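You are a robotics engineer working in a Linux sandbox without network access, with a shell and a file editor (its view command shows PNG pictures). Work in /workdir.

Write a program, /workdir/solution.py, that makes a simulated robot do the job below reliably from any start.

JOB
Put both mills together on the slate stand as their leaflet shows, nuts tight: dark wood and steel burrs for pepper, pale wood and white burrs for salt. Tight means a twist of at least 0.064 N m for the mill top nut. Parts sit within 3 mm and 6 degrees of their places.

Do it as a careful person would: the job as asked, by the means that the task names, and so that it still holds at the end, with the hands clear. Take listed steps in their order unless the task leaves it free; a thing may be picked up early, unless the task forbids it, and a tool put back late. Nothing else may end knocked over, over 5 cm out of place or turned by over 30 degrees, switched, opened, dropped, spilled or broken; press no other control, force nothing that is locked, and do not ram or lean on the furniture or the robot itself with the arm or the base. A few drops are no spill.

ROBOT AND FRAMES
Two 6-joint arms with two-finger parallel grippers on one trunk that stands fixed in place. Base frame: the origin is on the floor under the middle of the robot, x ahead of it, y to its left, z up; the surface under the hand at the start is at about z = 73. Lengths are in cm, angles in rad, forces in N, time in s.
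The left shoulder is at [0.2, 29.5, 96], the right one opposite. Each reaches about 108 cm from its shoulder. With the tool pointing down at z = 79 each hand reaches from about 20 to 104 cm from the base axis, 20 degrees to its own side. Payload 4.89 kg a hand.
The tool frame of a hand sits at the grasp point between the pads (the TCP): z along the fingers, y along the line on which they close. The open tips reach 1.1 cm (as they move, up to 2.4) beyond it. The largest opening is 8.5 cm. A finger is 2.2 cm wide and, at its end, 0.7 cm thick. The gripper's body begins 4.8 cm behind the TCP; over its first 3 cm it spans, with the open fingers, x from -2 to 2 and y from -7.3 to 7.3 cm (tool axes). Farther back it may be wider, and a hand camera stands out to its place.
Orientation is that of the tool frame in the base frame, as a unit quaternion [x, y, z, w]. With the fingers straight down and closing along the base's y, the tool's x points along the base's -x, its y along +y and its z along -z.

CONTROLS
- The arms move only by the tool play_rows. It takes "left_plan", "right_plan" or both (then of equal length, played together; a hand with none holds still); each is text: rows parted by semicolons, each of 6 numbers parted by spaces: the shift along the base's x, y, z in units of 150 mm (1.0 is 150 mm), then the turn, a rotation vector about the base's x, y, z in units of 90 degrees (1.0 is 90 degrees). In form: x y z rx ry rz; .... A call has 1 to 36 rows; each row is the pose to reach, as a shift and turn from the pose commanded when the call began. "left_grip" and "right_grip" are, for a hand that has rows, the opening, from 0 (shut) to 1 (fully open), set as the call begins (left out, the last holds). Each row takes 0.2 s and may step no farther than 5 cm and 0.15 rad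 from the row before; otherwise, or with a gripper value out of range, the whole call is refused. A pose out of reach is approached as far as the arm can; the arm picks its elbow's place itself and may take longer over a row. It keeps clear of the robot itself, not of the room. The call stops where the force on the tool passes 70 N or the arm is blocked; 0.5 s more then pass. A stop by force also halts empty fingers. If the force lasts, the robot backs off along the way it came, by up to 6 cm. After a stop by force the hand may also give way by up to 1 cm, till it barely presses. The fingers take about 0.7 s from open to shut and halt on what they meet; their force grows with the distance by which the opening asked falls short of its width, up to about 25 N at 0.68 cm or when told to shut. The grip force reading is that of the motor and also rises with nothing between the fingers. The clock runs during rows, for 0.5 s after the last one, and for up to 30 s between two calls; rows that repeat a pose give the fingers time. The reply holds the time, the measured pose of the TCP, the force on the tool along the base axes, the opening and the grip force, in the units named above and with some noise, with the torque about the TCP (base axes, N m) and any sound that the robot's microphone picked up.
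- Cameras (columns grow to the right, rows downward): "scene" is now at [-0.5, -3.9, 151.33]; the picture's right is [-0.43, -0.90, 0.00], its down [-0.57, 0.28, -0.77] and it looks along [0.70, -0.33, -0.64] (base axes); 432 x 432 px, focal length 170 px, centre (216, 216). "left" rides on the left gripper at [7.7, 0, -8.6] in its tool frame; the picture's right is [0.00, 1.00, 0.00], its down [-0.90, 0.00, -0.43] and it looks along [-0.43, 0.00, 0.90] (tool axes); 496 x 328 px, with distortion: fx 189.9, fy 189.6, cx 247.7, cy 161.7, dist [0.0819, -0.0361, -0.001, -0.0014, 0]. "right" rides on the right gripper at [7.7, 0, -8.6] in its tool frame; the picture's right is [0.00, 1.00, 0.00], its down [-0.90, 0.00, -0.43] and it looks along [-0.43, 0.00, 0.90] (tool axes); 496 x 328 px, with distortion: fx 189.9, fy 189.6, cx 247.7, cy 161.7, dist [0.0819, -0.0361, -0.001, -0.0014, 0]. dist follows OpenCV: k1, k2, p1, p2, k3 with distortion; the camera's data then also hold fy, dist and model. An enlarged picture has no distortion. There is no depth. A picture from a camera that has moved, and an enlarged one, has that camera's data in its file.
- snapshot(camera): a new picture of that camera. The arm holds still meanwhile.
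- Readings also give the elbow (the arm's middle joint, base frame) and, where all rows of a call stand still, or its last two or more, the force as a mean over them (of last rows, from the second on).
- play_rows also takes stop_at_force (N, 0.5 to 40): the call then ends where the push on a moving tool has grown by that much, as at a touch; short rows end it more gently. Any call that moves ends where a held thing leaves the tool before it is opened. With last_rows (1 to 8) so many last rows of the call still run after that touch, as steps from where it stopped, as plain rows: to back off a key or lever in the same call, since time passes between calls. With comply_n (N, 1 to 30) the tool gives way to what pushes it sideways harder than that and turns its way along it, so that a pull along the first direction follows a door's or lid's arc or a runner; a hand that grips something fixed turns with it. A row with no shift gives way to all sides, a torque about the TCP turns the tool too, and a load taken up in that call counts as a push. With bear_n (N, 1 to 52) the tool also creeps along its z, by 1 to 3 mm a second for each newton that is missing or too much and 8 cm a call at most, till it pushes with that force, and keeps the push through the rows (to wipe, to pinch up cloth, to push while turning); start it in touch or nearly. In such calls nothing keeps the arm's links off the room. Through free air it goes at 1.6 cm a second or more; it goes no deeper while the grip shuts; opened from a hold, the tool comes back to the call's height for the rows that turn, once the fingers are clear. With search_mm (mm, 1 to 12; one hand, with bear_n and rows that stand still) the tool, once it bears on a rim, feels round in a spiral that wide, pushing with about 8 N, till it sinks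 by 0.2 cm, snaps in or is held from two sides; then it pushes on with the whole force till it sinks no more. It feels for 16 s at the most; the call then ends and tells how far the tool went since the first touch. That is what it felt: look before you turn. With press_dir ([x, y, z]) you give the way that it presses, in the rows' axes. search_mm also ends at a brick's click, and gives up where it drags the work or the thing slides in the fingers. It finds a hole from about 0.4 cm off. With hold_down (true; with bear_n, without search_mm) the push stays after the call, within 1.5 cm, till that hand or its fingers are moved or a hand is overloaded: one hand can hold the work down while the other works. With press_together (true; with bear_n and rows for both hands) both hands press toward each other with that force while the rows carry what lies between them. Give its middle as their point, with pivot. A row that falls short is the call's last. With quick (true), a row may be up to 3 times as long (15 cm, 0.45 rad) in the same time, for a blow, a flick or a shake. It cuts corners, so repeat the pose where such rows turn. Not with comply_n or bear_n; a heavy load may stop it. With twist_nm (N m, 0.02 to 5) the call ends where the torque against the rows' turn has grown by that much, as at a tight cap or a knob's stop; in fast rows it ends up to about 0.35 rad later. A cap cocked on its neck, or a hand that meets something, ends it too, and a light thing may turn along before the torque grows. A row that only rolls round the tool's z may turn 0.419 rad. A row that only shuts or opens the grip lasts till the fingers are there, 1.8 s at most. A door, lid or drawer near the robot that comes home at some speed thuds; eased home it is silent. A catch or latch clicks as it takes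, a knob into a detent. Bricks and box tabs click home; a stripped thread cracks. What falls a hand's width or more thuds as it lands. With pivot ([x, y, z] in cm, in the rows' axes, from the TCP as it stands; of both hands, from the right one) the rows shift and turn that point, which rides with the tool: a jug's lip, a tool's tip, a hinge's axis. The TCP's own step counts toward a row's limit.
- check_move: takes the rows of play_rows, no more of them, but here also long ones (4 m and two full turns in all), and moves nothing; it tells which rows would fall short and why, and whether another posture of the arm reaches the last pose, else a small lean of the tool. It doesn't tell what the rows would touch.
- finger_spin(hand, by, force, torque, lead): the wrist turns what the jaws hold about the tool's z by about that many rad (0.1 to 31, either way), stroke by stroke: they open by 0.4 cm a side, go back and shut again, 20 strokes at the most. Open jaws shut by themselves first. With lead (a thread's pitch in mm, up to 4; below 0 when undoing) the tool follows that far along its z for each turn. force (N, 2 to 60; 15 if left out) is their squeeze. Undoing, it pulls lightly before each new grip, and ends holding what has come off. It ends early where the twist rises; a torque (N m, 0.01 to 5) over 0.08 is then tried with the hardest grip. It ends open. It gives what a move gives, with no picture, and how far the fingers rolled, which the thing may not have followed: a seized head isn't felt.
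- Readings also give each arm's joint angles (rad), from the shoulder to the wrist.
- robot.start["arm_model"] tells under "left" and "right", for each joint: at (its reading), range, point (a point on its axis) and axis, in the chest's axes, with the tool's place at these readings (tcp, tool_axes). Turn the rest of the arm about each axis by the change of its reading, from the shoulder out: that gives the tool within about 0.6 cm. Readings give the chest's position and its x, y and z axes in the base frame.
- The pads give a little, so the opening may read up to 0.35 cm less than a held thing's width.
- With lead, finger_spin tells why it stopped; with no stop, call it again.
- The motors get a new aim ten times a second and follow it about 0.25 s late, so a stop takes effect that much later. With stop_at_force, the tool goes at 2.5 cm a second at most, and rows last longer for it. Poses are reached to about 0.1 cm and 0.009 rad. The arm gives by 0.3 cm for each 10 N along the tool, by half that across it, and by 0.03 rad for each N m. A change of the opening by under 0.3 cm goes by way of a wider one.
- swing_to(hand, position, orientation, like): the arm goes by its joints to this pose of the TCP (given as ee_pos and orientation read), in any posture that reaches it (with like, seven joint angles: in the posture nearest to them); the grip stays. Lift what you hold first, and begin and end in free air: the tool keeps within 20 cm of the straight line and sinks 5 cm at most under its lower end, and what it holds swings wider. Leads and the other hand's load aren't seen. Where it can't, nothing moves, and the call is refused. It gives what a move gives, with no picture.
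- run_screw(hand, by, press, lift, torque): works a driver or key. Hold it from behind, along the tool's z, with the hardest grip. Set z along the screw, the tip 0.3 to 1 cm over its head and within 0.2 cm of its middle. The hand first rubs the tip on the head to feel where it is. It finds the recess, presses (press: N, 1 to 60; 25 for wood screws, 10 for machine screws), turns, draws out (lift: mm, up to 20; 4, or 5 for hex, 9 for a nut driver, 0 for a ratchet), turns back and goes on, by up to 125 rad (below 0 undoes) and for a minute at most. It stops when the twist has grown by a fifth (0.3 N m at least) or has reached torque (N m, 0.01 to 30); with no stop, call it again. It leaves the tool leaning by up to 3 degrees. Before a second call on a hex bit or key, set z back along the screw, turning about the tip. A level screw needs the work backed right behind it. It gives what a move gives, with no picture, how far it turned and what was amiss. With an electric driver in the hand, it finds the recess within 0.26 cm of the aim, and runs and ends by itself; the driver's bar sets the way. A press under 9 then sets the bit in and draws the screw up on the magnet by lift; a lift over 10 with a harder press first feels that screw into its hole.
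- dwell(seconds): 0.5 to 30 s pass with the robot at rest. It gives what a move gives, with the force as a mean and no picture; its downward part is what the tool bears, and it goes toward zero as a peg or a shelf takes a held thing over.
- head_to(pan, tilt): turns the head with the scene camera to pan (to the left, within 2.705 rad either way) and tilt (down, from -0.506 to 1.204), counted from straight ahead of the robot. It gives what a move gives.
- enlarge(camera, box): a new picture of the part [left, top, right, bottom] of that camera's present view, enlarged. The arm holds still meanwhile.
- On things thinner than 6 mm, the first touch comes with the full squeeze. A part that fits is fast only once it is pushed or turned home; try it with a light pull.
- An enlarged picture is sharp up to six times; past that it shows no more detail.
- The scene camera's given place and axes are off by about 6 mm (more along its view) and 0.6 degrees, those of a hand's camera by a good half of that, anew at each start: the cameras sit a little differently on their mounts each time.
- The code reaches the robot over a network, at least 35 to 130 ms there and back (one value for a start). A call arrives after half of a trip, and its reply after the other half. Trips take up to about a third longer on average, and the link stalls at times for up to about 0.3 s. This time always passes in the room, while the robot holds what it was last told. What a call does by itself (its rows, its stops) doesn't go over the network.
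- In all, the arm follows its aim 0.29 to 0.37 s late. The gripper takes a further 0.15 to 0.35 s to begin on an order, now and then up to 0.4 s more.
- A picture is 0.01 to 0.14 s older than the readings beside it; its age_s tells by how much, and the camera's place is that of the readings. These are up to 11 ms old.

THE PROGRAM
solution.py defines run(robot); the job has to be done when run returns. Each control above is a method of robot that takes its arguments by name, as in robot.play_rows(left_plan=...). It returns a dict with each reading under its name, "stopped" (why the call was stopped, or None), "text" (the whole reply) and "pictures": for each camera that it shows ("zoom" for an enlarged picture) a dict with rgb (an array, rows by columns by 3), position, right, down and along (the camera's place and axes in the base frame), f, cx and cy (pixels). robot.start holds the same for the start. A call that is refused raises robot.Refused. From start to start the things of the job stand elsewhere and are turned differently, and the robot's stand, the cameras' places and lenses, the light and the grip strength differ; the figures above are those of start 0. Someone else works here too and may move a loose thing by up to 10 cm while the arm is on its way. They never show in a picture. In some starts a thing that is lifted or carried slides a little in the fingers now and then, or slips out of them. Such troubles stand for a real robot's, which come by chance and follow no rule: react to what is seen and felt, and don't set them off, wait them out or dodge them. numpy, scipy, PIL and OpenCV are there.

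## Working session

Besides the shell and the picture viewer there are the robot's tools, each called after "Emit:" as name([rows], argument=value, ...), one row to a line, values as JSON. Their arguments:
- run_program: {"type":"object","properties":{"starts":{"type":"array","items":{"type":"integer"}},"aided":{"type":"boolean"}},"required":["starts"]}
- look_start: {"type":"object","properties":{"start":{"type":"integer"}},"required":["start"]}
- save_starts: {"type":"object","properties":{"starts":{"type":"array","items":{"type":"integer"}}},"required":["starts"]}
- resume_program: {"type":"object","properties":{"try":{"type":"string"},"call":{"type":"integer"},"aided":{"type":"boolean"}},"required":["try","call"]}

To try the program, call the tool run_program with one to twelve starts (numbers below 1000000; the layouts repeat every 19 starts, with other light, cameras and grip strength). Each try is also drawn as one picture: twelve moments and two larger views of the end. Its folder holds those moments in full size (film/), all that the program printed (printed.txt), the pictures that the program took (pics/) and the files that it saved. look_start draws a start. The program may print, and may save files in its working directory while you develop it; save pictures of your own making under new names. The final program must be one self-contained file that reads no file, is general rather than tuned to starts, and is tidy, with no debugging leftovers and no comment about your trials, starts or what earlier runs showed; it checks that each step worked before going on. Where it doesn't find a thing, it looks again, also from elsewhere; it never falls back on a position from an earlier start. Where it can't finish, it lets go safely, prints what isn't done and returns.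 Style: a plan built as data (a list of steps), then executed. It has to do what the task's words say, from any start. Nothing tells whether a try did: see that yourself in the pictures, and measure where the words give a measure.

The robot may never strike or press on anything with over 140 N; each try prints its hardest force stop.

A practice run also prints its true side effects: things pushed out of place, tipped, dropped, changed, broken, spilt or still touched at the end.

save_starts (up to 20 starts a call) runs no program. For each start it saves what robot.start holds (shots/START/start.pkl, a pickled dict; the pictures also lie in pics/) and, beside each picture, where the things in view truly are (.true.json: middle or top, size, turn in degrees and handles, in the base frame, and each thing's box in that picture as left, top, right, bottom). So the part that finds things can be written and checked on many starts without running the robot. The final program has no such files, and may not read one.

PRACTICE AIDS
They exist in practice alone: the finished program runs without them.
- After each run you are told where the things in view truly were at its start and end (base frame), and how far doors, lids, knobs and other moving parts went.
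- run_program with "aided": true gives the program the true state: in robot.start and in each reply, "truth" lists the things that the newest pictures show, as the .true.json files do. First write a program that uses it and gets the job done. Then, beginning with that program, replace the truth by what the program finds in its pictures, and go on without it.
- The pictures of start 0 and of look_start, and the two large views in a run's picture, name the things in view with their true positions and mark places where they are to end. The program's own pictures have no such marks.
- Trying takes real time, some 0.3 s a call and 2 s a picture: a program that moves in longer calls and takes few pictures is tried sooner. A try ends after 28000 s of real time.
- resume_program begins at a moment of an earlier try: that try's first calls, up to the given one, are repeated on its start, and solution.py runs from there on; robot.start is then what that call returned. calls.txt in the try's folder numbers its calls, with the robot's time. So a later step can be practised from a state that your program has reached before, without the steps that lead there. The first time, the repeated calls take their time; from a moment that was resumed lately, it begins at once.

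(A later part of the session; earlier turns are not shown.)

```bash
cd /workdir; cat src/e_reach.py src/f_hand.py
```

```text
# ---------------------------------------------------------------- where the right hand can go
# A pose is (x, y, z, yaw, tilt). At tilt 0 the fingers point down; above 0 the camera is on top.
# A load is the held part, given in the tool's axes.

SHOULDER = np.array([6.0, -42.0, 96.0])
HOME = np.array([55.0, -20.0, 108.0, 0.0, 0.0])
EYE, EYE_TILT = np.array([7.7, 0.0, -8.6]), rad(25.4)
EYE_AXES = turn((0, 1, 0), -EYE_TILT) @ turn(UP, np.pi / 2)
PAD = 1.1           # half the width of a finger
GAPE = 1.2          # by which the fingers open wider than a part
BACK = 6.5          # from which the fingers approach a part
LIFT = 3.0          # by which a part is raised before it is carried
HEADROOM = 8.3      # above the table, at which the hand passes over every loose part
CEILING = 122.0     # the hand stays below this
YAWS = rad(np.arange(-220, 221, 5))
STEEPEST = rad(76)  # the largest tilt with which a part is put on a mill
TWISTS = rad([0, 11, -11, 22, -22, 33, -33, 45])
ROD_BANDS = [(3.4, 5.8), (5.6, 8.2), (10.4, 12.4)]  # further heights at which a fallen shaft can be taken
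TILTS = rad(sorted(np.arange(-50, 66, 5), key=abs))


def frames_of(poses):
    (cy, ct), (sy, st) = np.cos(poses[..., 3:].T), np.sin(poses[..., 3:].T)
    return np.array([[-cy * ct, -sy * ct, st], [-sy, cy, 0 * sy], [-cy * st, -sy * st, -ct]]).T


def poses_at(point, held, yaws, tilts):
    """The poses that bring a point of the tool to a point in the room."""
    angles = grid(np.atleast_1d(yaws), np.atleast_1d(tilts))
    poses = np.c_[np.zeros((len(angles), 3)), angles]
    poses[:, :3] = point - frames_of(poses) @ held
    return poses


def shifted(poses, shift):
    return poses + np.concatenate([shift, 0 * np.asarray(shift)[..., :2]], -1)


def tip_reach(width):
    return np.sqrt(5.75 ** 2 - (width / 2 - 0.55) ** 2) - 3.3


def hand_balls(width):
    """Balls (x, y, z, radius) that cover the gripper and its camera."""
    finger = [(x, 0.35, -0.35, 0.35) for x in (-0.75, 0, 0.75)] + [(x, y, 0, 0) for x in (-PAD, PAD) for y in (0, 0.7)]
    finger += [(x, 0.7, z, 0.72) for x in (-0.45, 0.45) for z in (-1.2, -2.2, -3.2)]
    finger += [(0, 1.2, -4.1, 1.15), (-0.4, 1.9, -5.1, 1.25), (0.4, 1.9, -5.1, 1.25)]
    finger = np.array(finger) + (0, width / 2, tip_reach(width), 0)
    side = np.r_[finger, [(0, 3.6 + width / 4, -5.6, 1.6), (0, 5.2, -7.8, 2.0), (0, 2.2, -7, 2.1), (0, 3.2, -9.6, 2.4)]]
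    middle = [(0, 0, -7, 2.1), (8.1, 0, -10, 3.0), (4.8, 0, -12, 2.4), (-4.2, 0, -10.2, 2.7)]
    middle += [(0, 0, z, 4.4) for z in (-12, -15)] + [(0, 0, z, 4.8) for z in (-18.5, -22, -26.2)]
    return np.r_[side, side * (1, -1, 1, 1), middle]


def arm_balls(poses, frames):
    """Centres and radii of balls round the wrist and the forearm, and whether the joints allow each pose."""
    wrist = poses[:, :3] - 24.2 * frames[..., 2] - SHOULDER
    out = np.maximum(np.hypot(wrist[:, 0], wrist[:, 1]), 14)
    pan = np.arctan2(wrist[:, 1], wrist[:, 0]) - np.arcsin(13.4 / out)
    ahead = np.c_[np.cos(pan), np.sin(pan), 0 * pan]
    across = np.cross(UP, ahead)
    link = np.cross(across, frames[..., 2])
    joint = wrist + 10 * unit(link)
    forward = (joint * ahead).sum(1)
    span = np.hypot(forward, joint[:, 2])
    slope = np.arctan2(joint[:, 2], forward) + np.arccos(((span + (42.5 ** 2 - 39.2 ** 2) / span) / 85).clip(-1, 1))
    elbow = 42.5 * (np.cos(slope)[:, None] * ahead + np.sin(slope)[:, None] * UP)
    roll = np.arctan2(-(frames[..., 1] * link).sum(1), (frames[..., 0] * link).sum(1))
    roll = pan - poses[:, 3] + wrap(roll - pan + poses[:, 3])
    allowed = (np.linalg.norm(link, axis=1) > 0.35) & (span > 24) & (span < 79.5) & (forward > 12) & (np.abs(roll) < 2.9)
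    end = joint - 12.7 * across
    centres = [(wrist + joint) / 2, joint + unit(link), *(joint - way * across for way in (0, 5, 10, 14.7))]
    centres += [end + (elbow - end) * share for share in np.linspace(0.1, 0.9, 7)] + [elbow]
    return SHOULDER + np.stack(centres, 1), np.array([4.8] * 13 + [6.5]), allowed


def gaps(poses, width, things, load=None):
    """For each pose, how far the arm stays from the table, from the rest of the robot and from each thing."""
    shape, poses = poses.shape[:-1], poses.reshape(-1, 5)
    frames, balls = frames_of(poses), hand_balls(width)
    if load:
        balls = np.r_[balls, np.insert(load.origin + load.shape.hull() @ load.frame.T, 3, 0, axis=1)]
    centres, radii, allowed = arm_balls(poses, frames)
    hand = poses[:, None, :3] + balls[:, :3] @ frames.transpose(0, 2, 1)
    robot = np.minimum(hand[..., 0] - 16, 40 - hand[..., 1]) - balls[:, 3]
    centres, radii = np.concatenate([hand, centres], 1), np.r_[balls[:, 3], radii]
    found = [(centres[..., 2] - TABLE - radii).min(1), np.where(allowed, robot.min(1), -9)]
    low, high = centres.min(0), centres.max(0)
    for thing in things:
        apart = np.linalg.norm(thing.middle.clip(low, high) - thing.middle, axis=1) - radii
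        near = apart < (np.hypot(thing.shape.radius, thing.shape.height / 2) + 2 if thing.kind else np.inf)
        found.append((thing.distance(centres[:, near]) - radii[near]).min(1, initial=9))
    return np.stack(found, -1).reshape(*shape, -1)


def crowding(room):
    """A cost that grows as the gaps close, and has no bound where one is too small."""
    return np.where(room.min(-1) < 0.1, np.inf, ((1.3 - room).clip(0) ** 2).sum(-1))


def route(start, goal, width, things, load=None):
    """The lowest clear way from one pose to another: up, across and down, if need be by way of the table's middle."""
    ends = np.array([start, goal])
    room = gaps(ends, width, things, load)
    needed = np.minimum(room.min(0) - 0.1, 1.5)

    def clear(poses):
        return (gaps(poses, width, things, load) >= needed).all(-1)

    above = shifted(ends[:, None], np.arange(1, 45)[:, None] * UP)
    free_rise = np.logical_and.accumulate(clear(above), 1).sum(1)
    low = room[:, 0] < HEADROOM
    lowest = min(max(ends[low, 2] + HEADROOM - room[low, 0], default=ends[:, 2].min()), CEILING - 1)
    for detour, top in itertools.product((0, 0.3, 1), np.arange(lowest, CEILING, 1.5)):
        first, last = shifted(ends, (top - ends[:, 2]).clip(0, free_rise)[:, None] * UP)
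        inner = [np.r_[pose[:2] + detour * (HOME - pose)[:2], max(top, pose[2]), pose[3], (1 - detour) * pose[4]]
                 for pose in (first, last) if detour]
        corners = [start, first, *inner, last, goal]
        if all(clear(np.linspace(a, b, int(np.linalg.norm((b - a) * (1, 1, 1, 15, 15)) / 0.7) + 2)).all()
               for a, b in itertools.pairwise(corners)):
            return corners[1:]
    raise Stuck("there is no clear way for the hand")


def viewpoints(point, size, wishes, things, blinds, width, load=None):
    """Clear poses from which the camera sees a point, near to the wished (yaw, elevation, distance) and unlike each other."""
    chosen = []
    for yaw, elevation, distance in wishes:
        aim = EYE + distance * EYE_AXES @ unit(np.array([0, -0.1, 1]))
        tilt = elevation - np.pi / 2 + EYE_TILT - 0.1
        poses = np.concatenate([poses_at(point, EYE + (aim - EYE) * far, YAWS[::2], tilt + rad([0, 12, 25]))
                                for far in (1, 1.4, 1.9)])
        sight = poses[:, :3] + frames_of(poses) @ EYE - point
        line = point + sight[:, None] * np.linspace(0.05, 0.8, 24)[:, None]
        hidden = sum((1 - thing.distance(line).min(1) / size).clip(0, 2) for thing in blinds)
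        cost = np.abs(poses[:, 3] - yaw) + 2 * (poses[:, 4] - tilt) + np.linalg.norm(sight, axis=1) / distance + 2 * hidden
        for _, other in chosen:
            cost += 6 * (0.7 - np.arccos((unit(sight) @ other).clip(-1, 1))).clip(0)
        room = gaps(poses, width, things, load)
        cost[(room.min(1) < 1.8) | (room[:, 0] < HEADROOM) | (poses[:, 2] > CEILING)] = np.inf
        best = np.argmin(cost)
        if np.isfinite(cost[best]):
            chosen.append((poses[best], unit(sight[best])))
    return [pose for pose, _ in chosen]


def seating(part, frame, band, depth):
    """The load that a part makes for a tool turned this way, and the length of the band that the pads then hold.

    The fingers reach at most by depth past the place where they grip."""
    kind, tip = part.kind, tip_reach(part.kind.width)
    axis, up = part.axis @ frame, frame[2]
    touch = grid(np.arange(-1, 1.01, 0.1), [0], np.arange(tip - depth, tip + 0.5, 0.05))
    origins = touch - axis * np.mean(band)
    line = origins[:, None] + np.linspace(*band, 12)[:, None] * axis
    inside = np.minimum(PAD - np.abs(line[..., 0]), 1.9 - np.abs(line[..., 2] - tip + 1.9))
    held = np.minimum((inside / 0.3).clip(0, 1).mean(1) * np.ptp(band), 2.0)
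    corners = np.array([(-PAD, 0, tip), (PAD, 0, tip)]) - origins[:, None]
    allowed = (corners @ up).min(1) + part.shape.drop(part.axis) >= 0.17
    if -axis[2] > np.cos(STEEPEST):
        allowed &= (corners @ axis).min(1) >= kind.reach
    wanted = np.array([0, 0, tip - 2.0])
    best = np.argmax(np.where(allowed, held - 0.03 * np.linalg.norm(touch - wanted, axis=1), -9))
    return Thing(part.shape, origins[best], frame.T @ part.frame, kind), held[best] * allowed[best]


def pitch_of(load):
    """The tilt of the tool at which its load stands upright."""
    return float(np.arctan2(load.axis[0], -load.axis[2]))


@dataclass
class Grasp:
    cost: float
    part: Thing
    load: Thing
    pose: np.ndarray
    back: np.ndarray  # the direction from which the fingers come


def clearest(part, load, yaws, tilt, things):
    """The least crowded way of taking a part as this load, coming along the fingers or from above."""
    width = part.kind.width
    poses = poses_at(part.origin, load.origin, yaws, tilt)
    cost = 0.3 * crowding(gaps(poses, width, [thing for thing in things if thing is not part]))
    poses, cost = poses[np.isfinite(cost)], cost[np.isfinite(cost)]
    if not len(poses):
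        return None
    backs = np.stack([-frames_of(poses)[..., 2], np.tile(UP, (len(poses), 1))])
    ways = shifted(poses[:, None], backs[:, :, None] * np.linspace(0, BACK, 5)[:, None])
    room = gaps(ways, width + GAPE, things)[..., 1:]
    cost = cost + crowding(room.min(2)) + 0.08 * np.abs(poses[:, 3]) + np.array([[0], [0.3]])
    cost[:, room[1, :, :3].min((1, 2)) < 0.05] = np.inf
    way, best = np.unravel_index(np.argmin(cost), cost.shape)
    load.frame = frames_of(poses[best]).T @ part.frame
    return Grasp(cost[way, best], part, load, poses[best], backs[way, best]) if np.isfinite(cost[way, best]) else None


def grasps(part, things):
    """For each way of holding a part, the best way of taking it so. Fingertips alone are tried where it is crowded."""
    level = abs(part.axis[2]) > 0.995
    sides = [YAWS] if level else [np.arctan2(part.axis[1], part.axis[0]) + np.pi * np.array(k) for k in ((0, -2, 2), (-1, 1))]
    bands = [part.kind.band] + (ROD_BANDS if part.shape is SHAFT and part.axis[2] < 0.9 else [])
    for tilt, yaws, band in itertools.product(TILTS, sides, bands):
        for depth, price in ((3.0, 0.0), (0.35, 0.4)):
            load, held = seating(part, frames_of(np.r_[0, 0, 0, yaws[0], tilt]), band, depth)
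            grasp = held > 0.25 and clearest(part, load, yaws, tilt, things)
            if grasp:
                roomy = grasp.cost < 1.8
                grasp.cost += price + 2 * abs(tilt) + 0.4 / held
                yield grasp
                if roomy:
                    break


def in_the_way(part, bench):
    """The loose parts that keep the fingers from this one."""
    movable = [other for other in bench.loose if other.sure and other is not part and other.shape is not SHAFT]
    grasp = min(grasps(part, bench.solids(movable)), key=lambda grasp: grasp.cost, default=None)
    if not grasp:
        return []
    way = shifted(grasp.pose, np.linspace(0, BACK, 5)[:, None] * grasp.back)
    return [other for other, gap in zip(movable, gaps(way, part.kind.width + GAPE, movable).min(0)[2:]) if gap < 0.5]


def release(load, seat, things, yaws):
    """The best pose in which to let a load go over its seat, after lowering it upright: (cost, pose)."""
    kind = load.kind
    rises = np.r_[np.arange(max(TABLE + ROD_TIP + 2 - seat[2], 4), 0.4, -0.5), 0.3, 0.15, 0]
    poses = shifted(poses_at(seat, load.origin, yaws, pitch_of(load))[:, None], rises[:, None] * UP)
    room = np.minimum(*(gaps(poses, width, things) for width in (kind.width, kind.width + GAPE)))
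    cost = crowding(np.minimum.accumulate(room, 1)) + 0.08 * np.abs(poses[..., 3]) + 0.2 * rises
    cost += np.where(rises > kind.fall, np.inf, np.where(rises > 0, 1.5 - 1.2 * (kind.fall > 1), 0))
    best = np.unravel_index(np.argmin(cost), cost.shape)
    return cost[best], poses[best]


def entries(load, seat, stand, things):
    """The clear ways of putting a load on, in the order in which to try them: (cost of them all, poses).

    A shaft is turned step by step till its square end enters."""
    yaws = [YAWS[::3]]
    if load.shape is SHAFT:
        square = np.arctan2(*(frames_of(np.r_[0, 0, 0, 0, pitch_of(load)]) @ load.frame)[1::-1, 0])
        yaws = wrap(stand.yaw - square + TWISTS, np.pi / 2)[:, None] + np.pi / 2 * np.arange(-2, 3)
    costs, poses = map(np.array, zip(*(release(load, seat, things, these) for these in yaws)))
    clear = np.isfinite(costs)
    return (costs[clear].mean() + 0.7 * (~clear).sum() if clear.any() else np.inf), poses[clear]


def free_spot(near, things):
    """A place on the table, close by and easy to reach, with room all round."""
    spots = grid(np.arange(42, 76, 2.0), np.arange(-36, 9, 2.0), [TABLE])
    room = np.min([np.minimum(thing.distance(spots + UP), thing.distance(spots + 9 * UP) - 4) for thing in things], 0)
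    return spots[np.argmax(room.clip(None, 11) - 0.08 * np.linalg.norm(spots - near, axis=1))]


def awkwardness(kind, axes):
    """How ill it suits a part to be put down with its axis in each of these ways.

    Upright is best. A shaft is laid pointing away from the robot. A head that is too far over to fall
    onto its foot is laid exactly on its side, since from any other lean it rolls onto its dome."""
    side, lean = rad(kind.rests[0]), np.arccos(axes[:, 2].clip(-1, 1))
    if kind.shape is SHAFT:
        return np.arccos((axes @ turn((0, 1, 0), side)[:, 2]).clip(-1, 1))
    return np.where((lean > rad(44)) & (kind.shape is HEAD), 1 + 8 * np.abs(lean - side), lean)


def parking(load, near, things):
    """The best pose in which to put a load on a free spot of the table: (cost, pose)."""
    poses = poses_at(free_spot(near, things), load.middle, YAWS[::3], TILTS)
    frames, width = frames_of(poses), load.kind.width
    axes = frames @ load.axis
    rest = np.array([load.shape.drop(axis) + axis[2] * load.shape.height / 2 for axis in axes])
    tips = poses[:, 2] + frames[:, 2, 2] * tip_reach(width) - PAD * np.abs(frames[:, 2, 0])
    poses[:, 2] += np.maximum(rest, TABLE + 0.16 - tips)
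    lift = shifted(poses[:, None], np.linspace(0, LIFT, 2)[:, None] * UP)
    room = np.minimum(*(gaps(lift, opening, things) for opening in (width, width + GAPE)))
    cost = crowding(room.min(1)) + 0.08 * np.abs(poses[:, 3]) + 6 * awkwardness(load.kind, axes)
    best = np.argmin(cost)
    return cost[best], poses[best]


# ---------------------------------------------------------------- the right hand

def row(shift, spin=(0, 0, 0)):
    return " ".join(f"{value:.5f}" for value in np.r_[np.divide(shift, 15), np.divide(spin, np.pi / 2)])


class Hand:
    """The right arm: its readings, its moves and its camera."""

    def __init__(self, robot):
        self.robot = robot
        self.part = self.load = None  # the part last taken, and how it sits in the tool while it is held
        self.mount = np.zeros(6)
        self.read(robot.start)

    def read(self, reply):
        self.reply = reply
        self.place = np.array(reply["right_ee_pos"], float)
        self.frame = Rotation.from_quat(reply["right_orientation"]).as_matrix()
        self.width, self.squeeze = reply["right_width"], reply["right_grip_force"]
        self.time = reply["t"]
        self.stopped = reply["stopped"]
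        joints = reply["right_joint angles"]
        about = joints[0] - joints[-1]
        yaw = about + wrap(np.arctan2(-self.frame[0, 1], self.frame[1, 1]) - about)
        self.pose = np.r_[self.place, yaw, np.arctan2(self.frame[2, 0], -self.frame[2, 2])]

    def holds(self, kind):
        return -0.45 < self.width - kind.width < 0.3 and self.squeeze > 3

    def carried(self):
        """The load in the room's axes."""
        return Thing(self.load.shape, self.place + self.frame @ self.load.origin, self.frame @ self.load.frame,
                     self.load.kind)

    def play(self, poses, **options):
        spins = Rotation.from_matrix(frames_of(poses) @ self.frame.T).as_rotvec()
        rows = "; ".join(row(pose[:3] - self.place, spin) for pose, spin in zip(poses, spins))
        self.read(self.robot.play_rows(right_plan=rows, **options))
        if self.load and ("left the tool" in (self.stopped or "") or not self.holds(self.load.kind)):
            held, self.load = self.carried(), None
            self.part.origin, self.part.frame = held.origin, held.frame
            raise Stuck(f"the {held.kind.name} slipped out of the fingers")

    def move(self, goal):
        """Go straight through free air, easing in and out."""
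        start, change = self.pose, goal - self.pose
        size = max(np.linalg.norm(change[:3]) / (1.8 if self.load else 2.8), np.linalg.norm(change[3:]) / 0.085)
        calls = int(np.ceil(size / 30))
        for call in range(calls if size > 0.06 else 0):
            steps = np.linspace(0, 1, int(size / calls) + 4)[1:]
            shares = (call + np.r_[steps * steps * (3 - 2 * steps), 1, 1]) / calls
            self.play(start + shares[:, None] * change)
            if self.stopped:
                raise Stuck(f"a move was cut short ({self.stopped})")
        if np.linalg.norm((self.pose - goal) * (1, 1, 1, 15, 15)) > 1:
            raise Stuck("the arm did not reach its pose")

    def aim(self, goal, point=np.zeros(3)):
        """Bring a point of the tool as exactly as the arm can to where this pose has it."""
        wanted = goal[:3] + frames_of(goal) @ point
        for attempt in range(7):
            miss = wanted - self.place - self.frame @ point
            if np.hypot(*miss[:2]) < 0.035 + 0.006 * attempt and abs(miss[2]) < 0.15:
                break
            self.play(np.array([goal] * 3))

    def feel(self, goal, force, step=0.25):
        """Go slowly straight on, up to a touch. Tells whether there was one."""
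        start, change = self.pose, goal - self.pose
        count = int(np.linalg.norm(change * (1, 1, 1, 10, 10)) / step) + 1
        poses = start + np.linspace(0, 1, count + 1)[1:, None] * change
        for first in range(0, count, 34):
            these = poses[first:first + 34]
            self.play(np.r_[these, these[-1:]], stop_at_force=force)
            if self.stopped:
                return True
        return False

    def grip(self, width):
        """Set the opening. Whatever was held is let go."""
        self.load = None
        self.read(self.robot.play_rows(right_plan=row((0, 0, 0)), right_grip=float(np.clip(width / 8.5, 0, 1))))

    def enlarge(self, box):
        return Picture(self.robot.enlarge(camera="right", box=box)["pictures"]["zoom"], self.mount)

    def picture(self, point, size):
        """An enlarged picture that shows everything within size of a point."""
        x, y, depth = ((point - self.place) @ self.frame - EYE) @ EYE_AXES
        whole = np.array([496, 328])
        half = np.clip(190 * size / depth, 27.4, 160) * whole / whole[1]
        middle = np.clip(whole / 2 + 190 * np.array([x, y]) / depth - (0, 2), half, whole - half)
        return self.enlarge([int(round(value)) for value in np.r_[middle - half, middle + half]])
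```

```bash
cd /workdir; cat src/g_job.py; cat devtail.py; cat show.sh; cat t19.py
```

```text
# ---------------------------------------------------------------- the job

MILLS = {  # the boss of each, and its parts in the leaflet's order
    "pepper": (-1, [FOOT_RING, STEEL_SHAFT, STEEL_RING, BURR_SPRING, DARK_BODY, TOP_BEARING, DARK_HEAD, TOP_NUT]),
    "salt": (1, [FOOT_RING, WHITE_SHAFT, WHITE_RING, BURR_SPRING, PALE_BODY, TOP_BEARING, PALE_HEAD, TOP_NUT]),
}
LEFT_PARK = np.array([40.0, 52.0, 108.0])
TILES = [[u, v, u + 156, v + 103] for v in (0, 85) for u in (22, 170, 318)]
# Two sets of poses (x, y, z, and yaw and tilt in degrees) from which the whole table is seen.
OVERVIEW = [(42, -30, 111, 0, 0), (60, -30, 111, 0, 0), (78, -30, 111, 0, -10), (78, -2, 111, 0, -10),
            (60, -2, 111, 0, 0), (42, -2, 111, 0, 0)]
CROSS_VIEW = [(38, -16, 107, 0, 8), (50, -42, 107, -80, 0), (80, -40, 108, -60, -8), (74, -16, 107, 0, 0),
              (74, 8, 107, 70, 0), (48, 8, 107, 85, 0)]
ROUNDS = [(OVERVIEW, 0.9), (CROSS_VIEW, 0.8), (OVERVIEW, 0.6)]  # with the least merit that is worth a close look
# Shifts, ahead and across, with which a part that does not go on is tried again.
NUDGES = [(0, 0), (0.18, 0), (-0.18, 0), (0, 0.18), (0, -0.18), (0.4, 0), (-0.4, 0)]
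TWIST = 0.1      # N m
ATTEMPTS = 14    # at one step
PATIENCE = 3600  # s for the whole job


class Job:
    def __init__(self, robot):
        self.robot = robot
        self.hand = Hand(robot)
        self.bench = Bench(MILLS.values())
        self.chance = np.random.default_rng(0)
        self.troubles = 0      # in the present step
        self.last_seen = None  # the part that was last looked at from nearby

    # ------------------------------------------------ moving and looking

    def travel(self, goal):
        hand = self.hand
        for corner in route(hand.pose, goal, hand.width, self.bench.solids(), hand.load):
            hand.move(corner)

    def tour(self, point, size, wishes, subjects=()):
        """Visit poses that show a point; things at the places of the subjects are not taken to hide it."""
        hand, things = self.hand, self.bench.solids()
        bearing = np.arctan2(*(point - SHOULDER)[1::-1]) + min(0.2 * self.troubles, 0.6) * self.chance.uniform(-1, 1)
        wishes = [(bearing + rad(yaw), rad(elevation), distance) for yaw, elevation, distance in wishes]
        blinds = [thing for thing in things if all(flat_distance(thing.origin, s.origin) > 0.5 for s in subjects)]
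        poses = sorted(viewpoints(point, size, wishes, things, blinds, hand.width), key=lambda pose: pose[3])
        if poses and hand.pose[3] > (poses[0][3] + poses[-1][3]) / 2:
            poses.reverse()
        for pose in poses:
            self.travel(pose)
            yield

    def close_ups(self, thing, elevation, border, subjects=()):
        """Pictures of a thing from nearby, from one side and then from another."""
        point, size = thing.middle, thing.shape.size
        for _ in self.tour(point, size, [(yaw, elevation, 18 + size) for yaw in (40, -40)], [thing, *subjects]):
            yield self.hand.picture(point, size + border)

    def examine(self, part):
        self.bench.inspect(part, list(self.close_ups(part, 52, 2.2)))
        self.last_seen = part

    def open_wide(self):
        """Rise above the mills and open the fingers, so that they hide little."""
        hand = self.hand
        hand.move(shifted(hand.pose, UP * max(TABLE + ROD_TIP + 8 - hand.place[2], 0)))
        hand.grip(8.5)

    def photograph_table(self, stations):
        self.open_wide()
        pictures = []
        for x, y, z, yaw, tilt in stations:
            self.travel(np.array([x, y, z, rad(yaw), rad(tilt)]))
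            pictures += [self.hand.enlarge(box) for box in TILES]
        return pictures

    def photograph_around(self, point):
        self.open_wide()
        point = np.r_[point[:2], TABLE + 1]
        return [self.hand.picture(point, 13) for _ in self.tour(point, 3, [(-55, 62, 38), (0, 88, 38), (55, 62, 38)])]

    def measure_stand(self):
        """Take the stand's exact place; while it is bare, also the error of the camera's mount."""
        hand, bench, stand = self.hand, self.bench, self.bench.stand
        wishes = [(-80, 64, 20), (-35, 48, 38), (0, 85, 29), (25, 48, 20), (80, 64, 20)]
        views = self.tour(stand.at(z=BOSS_TOP), 5, wishes, [stand])
        if any(bench.fitted.values()):
            pictures = [hand.picture(stand.at(z=STAND_TOP), 10) for _ in views]
            stand.put(*refine(STAND, stand.origin, stand.frame, pictures, FLAT + [swing(UP, 8)], 0.45, 0.15)[:2], True)
        else:
            hand.mount = bench.calibrate([(hand.picture(bench.boss(side), 3), side) for _ in views for side in bench.fitted])

    def search(self, pictures, least, thorough=True):
        """Bring what is known into line with new pictures, and look closely at what they leave in doubt."""
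        bench = self.bench
        if bench.gone(bench.stand, pictures) and bench.find_stand(pictures):
            self.measure_stand()
        for thing in bench.holders + bench.loose:
            if bench.gone(thing, pictures):
                thing.lose()
        bench.find_holders(pictures)
        for batch in bench.propose(pictures, least, thorough):
            for part, worth in sorted(batch, key=lambda entry: entry[0].origin[1]):
                if thorough or worth < 1.2 or part.axis[2] < 0.99 or part.origin[2] > TABLE + 1:
                    self.examine(part)

    def find(self, kind, side):
        """Look for lost parts of a kind: round their last places, then over the whole table.

        Returns a part that turns out to have fallen into its place."""
        bench = self.bench
        parts = [part for part in bench.loose if part.kind is kind]
        for part in parts:
            if not part.sure and part.origin is not None:
                place = part.middle
                self.search(self.photograph_around(place), 0.8)
                if not part.sure and flat_distance(place, bench.boss(side)) < 3 and self.seated(part, side):
                    return part
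        for number, (stations, least) in enumerate(ROUNDS):
            if (any if number else all)(part.sure for part in parts):
                return None
            self.search(self.photograph_table(stations), least)
        if not any(part.sure for part in parts):
            raise Lost(f"the {kind.name} is nowhere to be seen")

    def seated(self, part, side):
        """Whether a part is in its place on a mill. If it is only near that place, this is noted in the part."""
        bench, kind, shape = self.bench, part.kind, part.shape
        seat, pictures = Thing(shape, bench.boss(side, kind.seat), bench.stand.frame, kind), []
        for picture in self.close_ups(seat, 42, 1.5, [bench.stand]):
            pictures.append(picture)
            ways = [slide(UP)] if shape.speckled else [slide(UP), slide(picture.axes[:, 0])]
            origin, _, score = refine(shape, seat.origin, seat.frame, pictures, ways, 0.9, 0.15, 0.03)
            print("dbg glance", kind.name, (origin - seat.origin).round(2), round(score, 2))
            if score > 0.18 if shape.speckled else score > 0.36 and np.abs(origin - seat.origin).max() < 0.2:
                return True
        if shape.speckled:
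            return False
        origin, frame, _ = refine(shape, seat.origin + 0.3 * UP, seat.frame, pictures, SPACE, (0.4, 0.4, 0.8), 0.2, 0.03)
        origin, frame, score = refine(shape, origin, frame, pictures, all_ways(shape, frame), 0.16, 0.08, 0.015)
        miss = Thing(shape, origin, frame).middle - seat.middle
        print("dbg seated", kind.name, miss.round(2), round(score, 2), round(np.degrees(angle_between(frame[:, 2], UP)), 1))
        if score < 0.26:
            return False
        if np.hypot(*miss[:2]) < 0.35 and abs(miss[2]) < 0.25 and angle_between(frame[:, 2], UP) < rad(7):
            return True
        part.put(origin, frame, exact=True)
        self.last_seen = part
        return False

    # ------------------------------------------------ taking and putting

    def best(self, options, ending):
        """The grasp that costs least together with its ending. After troubles, others get their chance."""
        least, chosen = np.inf, None
        for grasp in sorted(options, key=lambda grasp: grasp.cost):
            if grasp.cost < least:
                total = grasp.cost + ending(grasp)[0] + self.chance.uniform(0, 0.3 * max(self.troubles - 1, 0))
                least, chosen = (total, grasp) if total < least else (least, chosen)
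        return chosen

    def choose(self, kind, seat):
        """A grasp with which a part of this kind can go to its seat; failing that, one that helps toward it.

        Returns the grasp and whether it is of the first sort."""
        bench = self.bench
        parts = [part for part in bench.loose if part.sure and part.kind is kind]
        parts = [part for part in parts if bench.on_mill(part)] or parts
        covers = [other for part in parts for other in bench.standing_on(part)]
        options = [grasp for part in parts if not bench.standing_on(part) for grasp in grasps(part, bench.solids())]
        direct = [grasp for grasp in options if abs(pitch_of(grasp.load)) < (rad(2) if kind is TOP_NUT else STEEPEST)
                  and (kind.shape is not SHAFT or grasp.part.axis[2] > 0.9 or at_rest(kind, grasp.part.frame))]
        grasp = self.best(direct, lambda grasp: entries(grasp.load, seat, bench.stand, bench.solids([grasp.part])))
        if grasp:
            return grasp, True
        if not options:
            others = covers or [other for part in parts for other in in_the_way(part, bench)]
            options = [grasp for other in others for grasp in grasps(other, bench.solids())]
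        grasp = self.best(options, lambda grasp: parking(grasp.load, grasp.part.middle, bench.solids([grasp.part])))
        if not grasp:
            for part in parts:
                part.lose()
            raise Stuck(f"the fingers cannot get at the {kind.name}")
        return grasp, False

    def take(self, grasp):
        hand, bench, part, kind = self.hand, self.bench, grasp.part, grasp.part.kind
        self.travel(shifted(grasp.pose, BACK * grasp.back))
        hand.grip(kind.width + GAPE)
        exact, origin = part.exact, part.origin
        part.lose()
        if part is not self.last_seen:
            origin = bench.sighted(part, [hand.picture(part.middle, part.shape.size + 1.5)], 0.3 if exact else 0.7)
            if origin is None:
                raise Stuck(f"the {kind.name} is no longer where it was")
        if not exact:
            grasp.pose, part.origin = shifted(grasp.pose, origin - part.origin), origin
        self.last_seen = None
        near = shifted(grasp.pose, 0.6 * grasp.back)
        if hand.feel(near, 6, 0.5):
            raise Stuck(f"something is in the way to the {kind.name}")
        hand.aim(near)
        hand.feel(grasp.pose, 6, 0.2)
        hand.grip(kind.width - (0.4 if kind is BURR_SPRING else 0.7))
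        if not hand.holds(kind):
            part.origin = None
            raise Stuck(f"the fingers missed the {kind.name}")
        hand.load = Thing(part.shape, (part.origin - hand.place) @ hand.frame * (1, 0, 1), hand.frame.T @ part.frame, kind)
        hand.part = part
        rise = TABLE + ROD_TIP + 1 - part.origin[2] if bench.on_mill(part) else LIFT
        if hand.feel(shifted(grasp.pose, rise * UP), 12, 0.5):
            hand.grip(kind.width + GAPE)
            raise Stuck(f"the {kind.name} does not come up")

    def follow_slide(self):
        """See whether the load, which hangs upright, has slid down in the fingers."""
        hand, held = self.hand, self.hand.carried()
        if not held.shape.speckled:
            picture = hand.picture(held.middle, held.shape.size + 0.8)
            origin, _, score = refine(held.shape, held.origin - 0.3 * UP, held.frame, [picture], [slide(UP)], 0.7, 0.1, 0.02)
            print("dbg slide", held.kind.name, round(origin[2] - held.origin[2], 2), round(score, 2))
            if score > 0.25 and origin[2] < held.origin[2] - 0.2:
                hand.load.origin = (origin - hand.place) @ hand.frame

    def let_go(self):
        hand = self.hand
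        hand.grip(hand.width + GAPE)
        hand.move(shifted(hand.pose, LIFT * UP))

    def set_down(self):
        """Put the held part on a free spot of the table, and see how it has come to rest."""
        hand = self.hand
        near = hand.place + min(4 * self.troubles, 12) * heading(self.chance.uniform(0, 2 * np.pi))
        cost, pose = parking(hand.load, near, self.bench.solids())
        if not np.isfinite(cost):
            raise Stuck(f"there is no room to put the {hand.load.kind.name} down")
        self.travel(shifted(pose, LIFT * UP))
        hand.feel(pose, 4)
        part, held = hand.part, hand.carried()
        self.let_go()
        frame = min(attitudes(part.shape, part.kind.leans), key=lambda frame: angle_between(frame[:, 2], held.axis))
        part.put(resting(part.shape, frame, np.r_[held.at(z=part.shape.hub)[:2], TABLE]), frame)
        self.examine(part)

    def insert(self, side):
        """Lower the held part onto its mill, as far as the fingers can take it."""
        hand, bench = self.hand, self.bench
        kind, seat = hand.load.kind, bench.boss(side, hand.load.kind.seat)
        _, poses = entries(hand.load, seat, bench.stand, bench.solids())
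        if not len(poses):
            raise Stuck(f"there is no room to put the {kind.name} on")
        mouth = TABLE + (BOSS_TOP, FOOT_RING.seat + FOOT.height, ROD_TIP)[min(len(bench.fitted[side]), 2)] - seat[2]
        rises = (poses[:, :3] + frames_of(poses) @ hand.load.origin - seat)[:, 2]
        yaw, off_centre = np.inf, None
        for nudge, (low, rise) in itertools.product(NUDGES, zip(poses, rises)):
            if nudge == off_centre:
                continue
            if abs(low[3] - yaw) > 0.45:
                self.travel(shifted(low, UP * (mouth + 2 - rise)))
            if low[3] == poses[0, 3]:
                self.follow_slide()
            yaw, tilt = low[3:]
            spot = seat + turn(UP, yaw) @ (*nudge, 0)
            above, goal = (poses_at(spot + UP * height, hand.load.origin, yaw, tilt)[0]
                           for height in (mouth + 0.5, rise if rise > 0.1 else -0.25))
            hand.move(above)
            hand.aim(above, hand.load.origin)
            touched = hand.feel(goal, *((3, 0.08) if kind is TOP_NUT else (5, 0.2)))
            left = hand.carried().origin[2] - seat[2]
            print("ins", kind.name, side, "rise", round(rise, 2), "left", round(left, 2), touched, np.degrees(low[3:]).round(), nudge)
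            if not touched or left < max(kind.fall, 0.45) or kind is TOP_NUT:  # lifting a nut would draw its shaft out
                return
            off_centre = nudge if left > 0.85 else None  # it has missed the hole, so no twist helps
            hand.feel(shifted(hand.pose, UP * (above[2] - hand.place[2])), 12, 0.5)
        hand.move(shifted(above, 1.6 * UP))
        raise Stuck(f"the {kind.name} does not go on")

    def loosen(self, nut, side):
        """Come down round a nut that is on its rod but not home, and turn it back a little."""
        hand = self.hand
        pose = np.r_[self.bench.boss(side)[:2], nut.origin[2] + TOP_NUT.reach + tip_reach(TOP_NUT.width), 0, 0]
        self.travel(shifted(pose, LIFT * UP))
        hand.grip(TOP_NUT.width + GAPE)
        nut.lose()
        hand.feel(pose, 6)
        hand.read(self.robot.finger_spin(hand="right", by=-5, force=25, lead=-1.0))

    def screw(self, side):
        """Turn down the nut between the fingers, keeping it over its boss. Tells whether it has become tight."""
        hand = self.hand
        hand.load = None
        place = self.bench.boss(side, TOP_NUT.seat + 0.6 + tip_reach(TOP_NUT.width))
        for _ in range(5):
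            hand.read(self.robot.finger_spin(hand="right", by=25, force=25, torque=TWIST, lead=1.0))
            if hand.stopped:
                return "twist" in hand.stopped
            hand.aim(np.r_[place, hand.pose[3], 0], 1.5 * UP)
        return False

    # ------------------------------------------------ the steps; each tells whether it is done

    def park_left_hand(self):
        place = np.array(self.hand.reply["left_ee_pos"], float)
        count = int(np.linalg.norm(LEFT_PARK - place) / 3) + 2
        rows = [row((LEFT_PARK - place) * min(k / count, 1)) for k in range(1, count + 3)]
        self.hand.read(self.robot.play_rows(left_plan="; ".join(rows)))
        return np.linalg.norm(self.hand.reply["left_ee_pos"] - LEFT_PARK) < 3

    def survey(self):
        bench = self.bench
        bench.stand.lose()
        pictures = self.photograph_table(OVERVIEW)
        bench.find_room(pictures)
        if not (bench.find_stand(pictures) or bench.find_stand(self.photograph_table(CROSS_VIEW))):
            raise Stuck("the stand is not to be seen")
        self.measure_stand()
        for picture in pictures:
            picture.remount(self.hand.mount)
        bench.find_room(pictures)
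        self.search(pictures, 0.9, thorough=False)
        return True

    def fit(self, side, kind):
        bench, hand = self.bench, self.hand
        if hand.load:
            self.set_down()
        part = self.find(kind, side)
        if part:
            if kind is not TOP_NUT:
                return bench.add(part, side)
            part.put(bench.boss(side, kind.seat), PLAIN)
        started = [part for part in bench.loose if part.sure and part.kind is kind is TOP_NUT and part.axis[2] > 0.9
                   and flat_distance(part.origin, bench.boss(side)) < 0.45]
        if started:
            part = started[0]
            self.loosen(part, side)
        else:
            grasp, direct = self.choose(kind, bench.boss(side, kind.seat))
            part = grasp.part
            if grasp.cost > 2.3 and not part.exact:
                self.examine(part)
                return False
            self.take(grasp)
            if not direct:
                return False
            self.insert(side)
        tight = kind is not TOP_NUT or self.screw(side)
        part.origin, part.frame = bench.boss(side, kind.seat), PLAIN
        bench.fitted[side].append(kind)
        try:
            self.let_go()
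            seated = self.seated(part, side)
        finally:
            bench.fitted[side].pop()
        if seated and tight:
            return bench.add(part, side)
        raise Stuck(f"the {kind.name} is not {'tight' if seated else 'in its place'}")

    def clear_hands(self):
        hand = self.hand
        if hand.load and self.troubles:
            hand.feel(shifted(hand.pose, (TABLE - hand.place[2]) * UP), 4)
            self.let_go()
        elif hand.load:
            self.set_down()
        self.travel(HOME)
        return True

    def perform(self, step):
        """Try a step until it is done. After a trouble, an empty hand first opens and backs off."""
        self.troubles, shaken = 0, False
        for _ in range(ATTEMPTS):
            try:
                if shaken and not self.hand.load:
                    self.let_go()
                shaken = False
                if step.action(self, *step.arguments):
                    return
            except (Stuck, self.robot.Refused) as trouble:
                print(f"Trying again: {trouble}.")
                self.troubles, shaken = self.troubles + 1, True
            if self.hand.time > PATIENCE:
                break
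        raise Lost("it did not work after many tries")


@dataclass
class Step:
    what: str
    action: object
    arguments: tuple = ()


def make_plan():
    plan = [Step("move the left hand aside", Job.park_left_hand), Step("find the stand and the parts", Job.survey)]
    for layer in range(8):
        plan += [Step(f"fit the {kinds[layer].name} of the {mill} mill", Job.fit, (side, kinds[layer]))
                 for mill, (side, kinds) in MILLS.items()]
    return plan + [Step("take the hand away", Job.clear_hands)]


def run(robot):
    job, plan = Job(robot), make_plan()
    for number, step in enumerate(plan):
        try:
            job.perform(step)
        except Lost as trouble:
            print(f"Could not {step.what}: {trouble}.")
            print("Not done:", "; ".join(undone.what for undone in plan[number:]))
            with contextlib.suppress(Lost):
                job.perform(plan[-1])
            return
    print("Both mills are together and their nuts are tight.")


# ================================================================ development only
import pickle as _pickle, sys as _sys, time as _time, functools as _ft, traceback as _tb, builtins as _bi
np.set_printoptions(precision=2, suppress=True, linewidth=200)
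_LOG = open("log.txt", "w"); _S = dict(calls=0, t=0, stack=[], job=None, pics=[], n=0)
def _log(*a): _bi.print(f"[{_S['calls']} t{_S['t']:.0f}]", *a, file=_LOG, flush=True)
def print(*a):
    _log("PRINT", *a)
    if not str(a[0]).startswith(("ins", "spin", "dbg", "Trying", "Not done")): _bi.print(*[str(x)[:110] for x in a])
class _Robot:
    def __init__(s, r): s.r = r; s.start = r.start; s.Refused = r.Refused
    def __getattr__(s, name):
        def call(**k):
            rep = getattr(s.r, name)(**k); _S['calls'] += 1; _S['t'] = rep.get('t', _S['t'])
            if name == 'enlarge':
                j = _S['job']; h = j.hand; z = rep['pictures']['zoom']
                _S['pics'].append(dict(call=_S['calls'], stack=list(_S['stack']), truth=rep.get('truth'), place=h.place, frame=h.frame, mount=h.mount, eye=z['position'],
                    load=h.load and (h.load.kind.name, h.load.origin, h.load.frame), stand=(j.bench.stand.origin, j.bench.stand.frame), width=h.width,
                    fitted={a: [k.name for k in b] for a, b in j.bench.fitted.items()}))
            elif name != 'play_rows' or rep.get('stopped') or 'right_grip' in k:
                _log('   ', name, {a: b for a, b in k.items() if 'plan' not in a}, rep['right_ee_pos'], 'w', rep['right_width'], 'gf', rep.get('right_grip_force'), 'f', rep['right_ft_force'], 'm', rep['right_moment'], (rep.get('stopped') or '')[:130], {a: b for a, b in rep.items() if a in ('fingers rolled', 'strokes')})
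            if name != 'enlarge' and 'sound' in rep.get('text', ''): _log('   SOUND', [l for l in rep['text'].split('\n') if 'sound' in l])
            return rep
        return call
def _brief(a):
    if isinstance(a, Thing): return f"<{a.kind.name if a.kind else 'thing'} {None if a.origin is None else a.middle} z{0 if a.frame is None else a.axis[2]:.2f}>"
    if isinstance(a, Grasp): return f'G[c{a.cost:.1f} {_brief(a.part)} {_brief(a.pose)} pitch{np.degrees(pitch_of(a.load)):.0f}]'
    if isinstance(a, np.ndarray) and a.ndim == 2: return ''
    if isinstance(a, float): return f'{a:.2f}'
    if isinstance(a, Kind): return a.name
    if isinstance(a, np.ndarray) and a.shape == (5,): return f"pose{a[:3]}{np.degrees(a[3:]).round()}"
    if isinstance(a, (list, tuple)): return '(' + ', '.join(_brief(x) for x in a) + ')' if len(a) < 5 else f'list{len(a)}'
    return '' if isinstance(a, (Job, Bench, Picture)) else str(a)
def _wrap(cls, name, after=None):
    f = getattr(cls, name); static = isinstance(cls.__dict__[name], staticmethod)
    def g(*a, **k):
        text = ' '.join(_brief(x) for x in a); _S['stack'].append((name, text)); t = _time.process_time()
        if cls is Job: _log(' ' * len(_S['stack']) + name, text)
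        try:
            r = f(*a, **k)
            if r is not None or after: _log(' ' * len(_S['stack']) + name, text if cls is not Job else '', '->', _brief(r) if r is not None else '', after(*a) if after else '', f'cpu{_time.process_time() - t:.0f}')
            return r
        finally: _S['stack'].pop()
    setattr(cls, name, staticmethod(g) if static else g)
for _n in [n for n, f in vars(Job).items() if callable(f) and n not in ('__init__', 'travel', 'tour', 'close_ups', 'best', 'perform', 'open_wide')]: _wrap(Job, _n)
_wrap(Bench, 'sighted', lambda *a: '.'); _wrap(Bench, 'find_stand'); _wrap(Bench, 'inspect', lambda b, p, q: _brief(p)); _wrap(Bench, '_search'); _wrap(Bench, '_accept')
_wrap(Bench, 'find_room', lambda b, *a: [w.origin for w in b.walls] + [b.leaflet.origin])
_init = Job.__init__
def _init2(s, robot): _init(s, robot); _S['job'] = s
Job.__init__ = _init2
_run = run
PATIENCE = 3300
def run(robot):
    try: _run(_Robot(robot))
    except Exception: _log(_tb.format_exc()); _bi.print(_tb.format_exc()[-600:])
    import resource; _log('END MB', resource.getrusage(0).ru_maxrss // 1024, 'cpu', round(_time.process_time()))
    _pickle.dump(_S['pics'], open('pics.pkl', 'wb'))
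#!/bin/sh
# show.sh run pattern : the log from the DROP of that part up to its RESULT, briefly
awk -v p="$2" '/DROP/ && $0~p {on=1} on{print} on&&/RESULT/{on=0; print "-----"}' runs/$1/log.txt | grep -vE "play_rows \{'right_grip|let_go|_accept  \(\) |dbg slide|  fit  |find  |photograph_|sighted <(thing|None).*-> \[|SOUND" | grep -vE "sighted .* 0.60 -> \[" | sed -E 's/ +/ /g; s/stopped in row ([0-9]+) \(right hand\): /STOP\1 /; s/the force on the tool changed.*//; s/cpu[0-9]+//' | cut -c1-${3:-200}
# mock robot: checks the planner and the job logic on the saved benches
from t22 import *
class Fake:
    class Refused(Exception): pass
    def __init__(s,st):
        s.start=pickle.load(open(f'shots/{st}/start.pkl','rb')); s.p=np.array(s.start['right_ee_pos'],float); s.R=Rotation.from_quat(s.start['right_orientation']).as_matrix(); s.w=8.5; s.yaw=0.; s.job=None; s.t=0; s.held=None; s.calls=0
    def rep(s,stopped=None):
        y=np.arctan2(-s.R[0,1],s.R[1,1]); s.yaw+=wrap(y-s.yaw)
        return {'right_ee_pos':s.p.copy(),'right_orientation':Rotation.from_matrix(s.R).as_quat(),'right_width':s.w,'stopped':stopped,'right_joint angles':[s.yaw,0,0,0,0,0,0],'left_ee_pos':LEFT_PARK,'right_ft_force':[0,0,0],'right_moment':[0,0,0],'text':'','t':s.t,'right_grip_force':20}
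    def play_rows(s,right_plan=None,left_plan=None,right_grip=None,**k):
        s.calls+=1
        if right_plan:
            rows=np.array([r.split() for r in right_plan.split(';')],float); assert len(rows)<=36,len(rows)
            d=np.diff(np.r_[np.zeros((1,6)),rows],axis=0); assert np.linalg.norm(d[:,:3],axis=1).max()*15<5
            Rs=Rotation.from_rotvec(np.r_[np.zeros((1,3)),rows[:,3:]]*np.pi/2); assert (Rs[1:]*Rs[:-1].inv()).magnitude().max()<0.15
            R0=s.R
            for r in rows:
                s.R=turn(r[3:]*np.pi/2,1)@R0; s.rep()
            s.p=s.p+rows[-1,:3]*15; s.t+=0.2*len(rows)+0.6
        if right_grip is not None:
            w=right_grip*8.5; s.w=w+0.6 if w<s.w-1 and s.p[2]<86.5 and s.closing else w; s.closing=s.w>1.7 and not s.closing and s.armed; s.armed=False
        return s.rep()
    closing=False; armed=False
    def finger_spin(s,**k): s.w+=0.8; return s.rep('the twist')
def test(st):
    R=Fake(st); J=Job(R); B=J.bench=bench(st); B.fitted={-1:[],1:[]}; out=[]
    for p in B.loose:
        if not p.sure: p.put(np.array([50.,0,73]),PLAIN)
    J.hand.picture=lambda *a:None; J.follow_slide=lambda:None; J.hand.holds=lambda k:True
    B.sighted=lambda p,*a:p.origin
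    J.seated=lambda part,side:(next(J.close_ups(Thing(part.shape,B.boss(side,part.kind.seat),B.stand.frame,part.kind),42,1.5,[B.stand])),True)[1]
    J.examine=lambda p:(out.append('EXAMINE'),list(J.close_ups(p,52,2.2)),p.put(p.origin,p.frame,True))
    t0=J.take
    def take(g): out.append(f'{g.part.kind.name[:12]} c{g.cost:.1f} y{np.degrees(g.pose[3]):.0f} t{np.degrees(g.pose[4]):.0f}'+('V' if g.back[2]==1 and g.pose[4] else '')); R.armed=True; R.closing=False; t0(g)
    J.take=take; t=time.time()
    J.hand.enlarge=lambda b:None; J.photograph_table(OVERVIEW); J.photograph_table(CROSS_VIEW)
    for p in B.loose:
        n=len(list(J.close_ups(p,52,2.2))),len(J.photograph_around(p.middle))
        if n!=(2,3): out.append(f'VIEWS {n} {p.kind.name}')
    R.t=0; R.calls=0; t=time.time()
    for step in make_plan()[2:]:
        try: J.perform(step)
        except Lost as e: out.append(f'FAIL {step.what} {e}'); break
    _p(st,round(time.time()-t),'simt',round(R.t),R.calls,'; '.join(o for o in out if not o.endswith('t0') or 'FAIL' in o))
import builtins
_p=builtins.print
import dev
dev.print=lambda *a:None if a[0] in('ins',) else _p(*a)
if __name__=='__main__':
  for st in map(int,sys.argv[1:]): test(st)
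```

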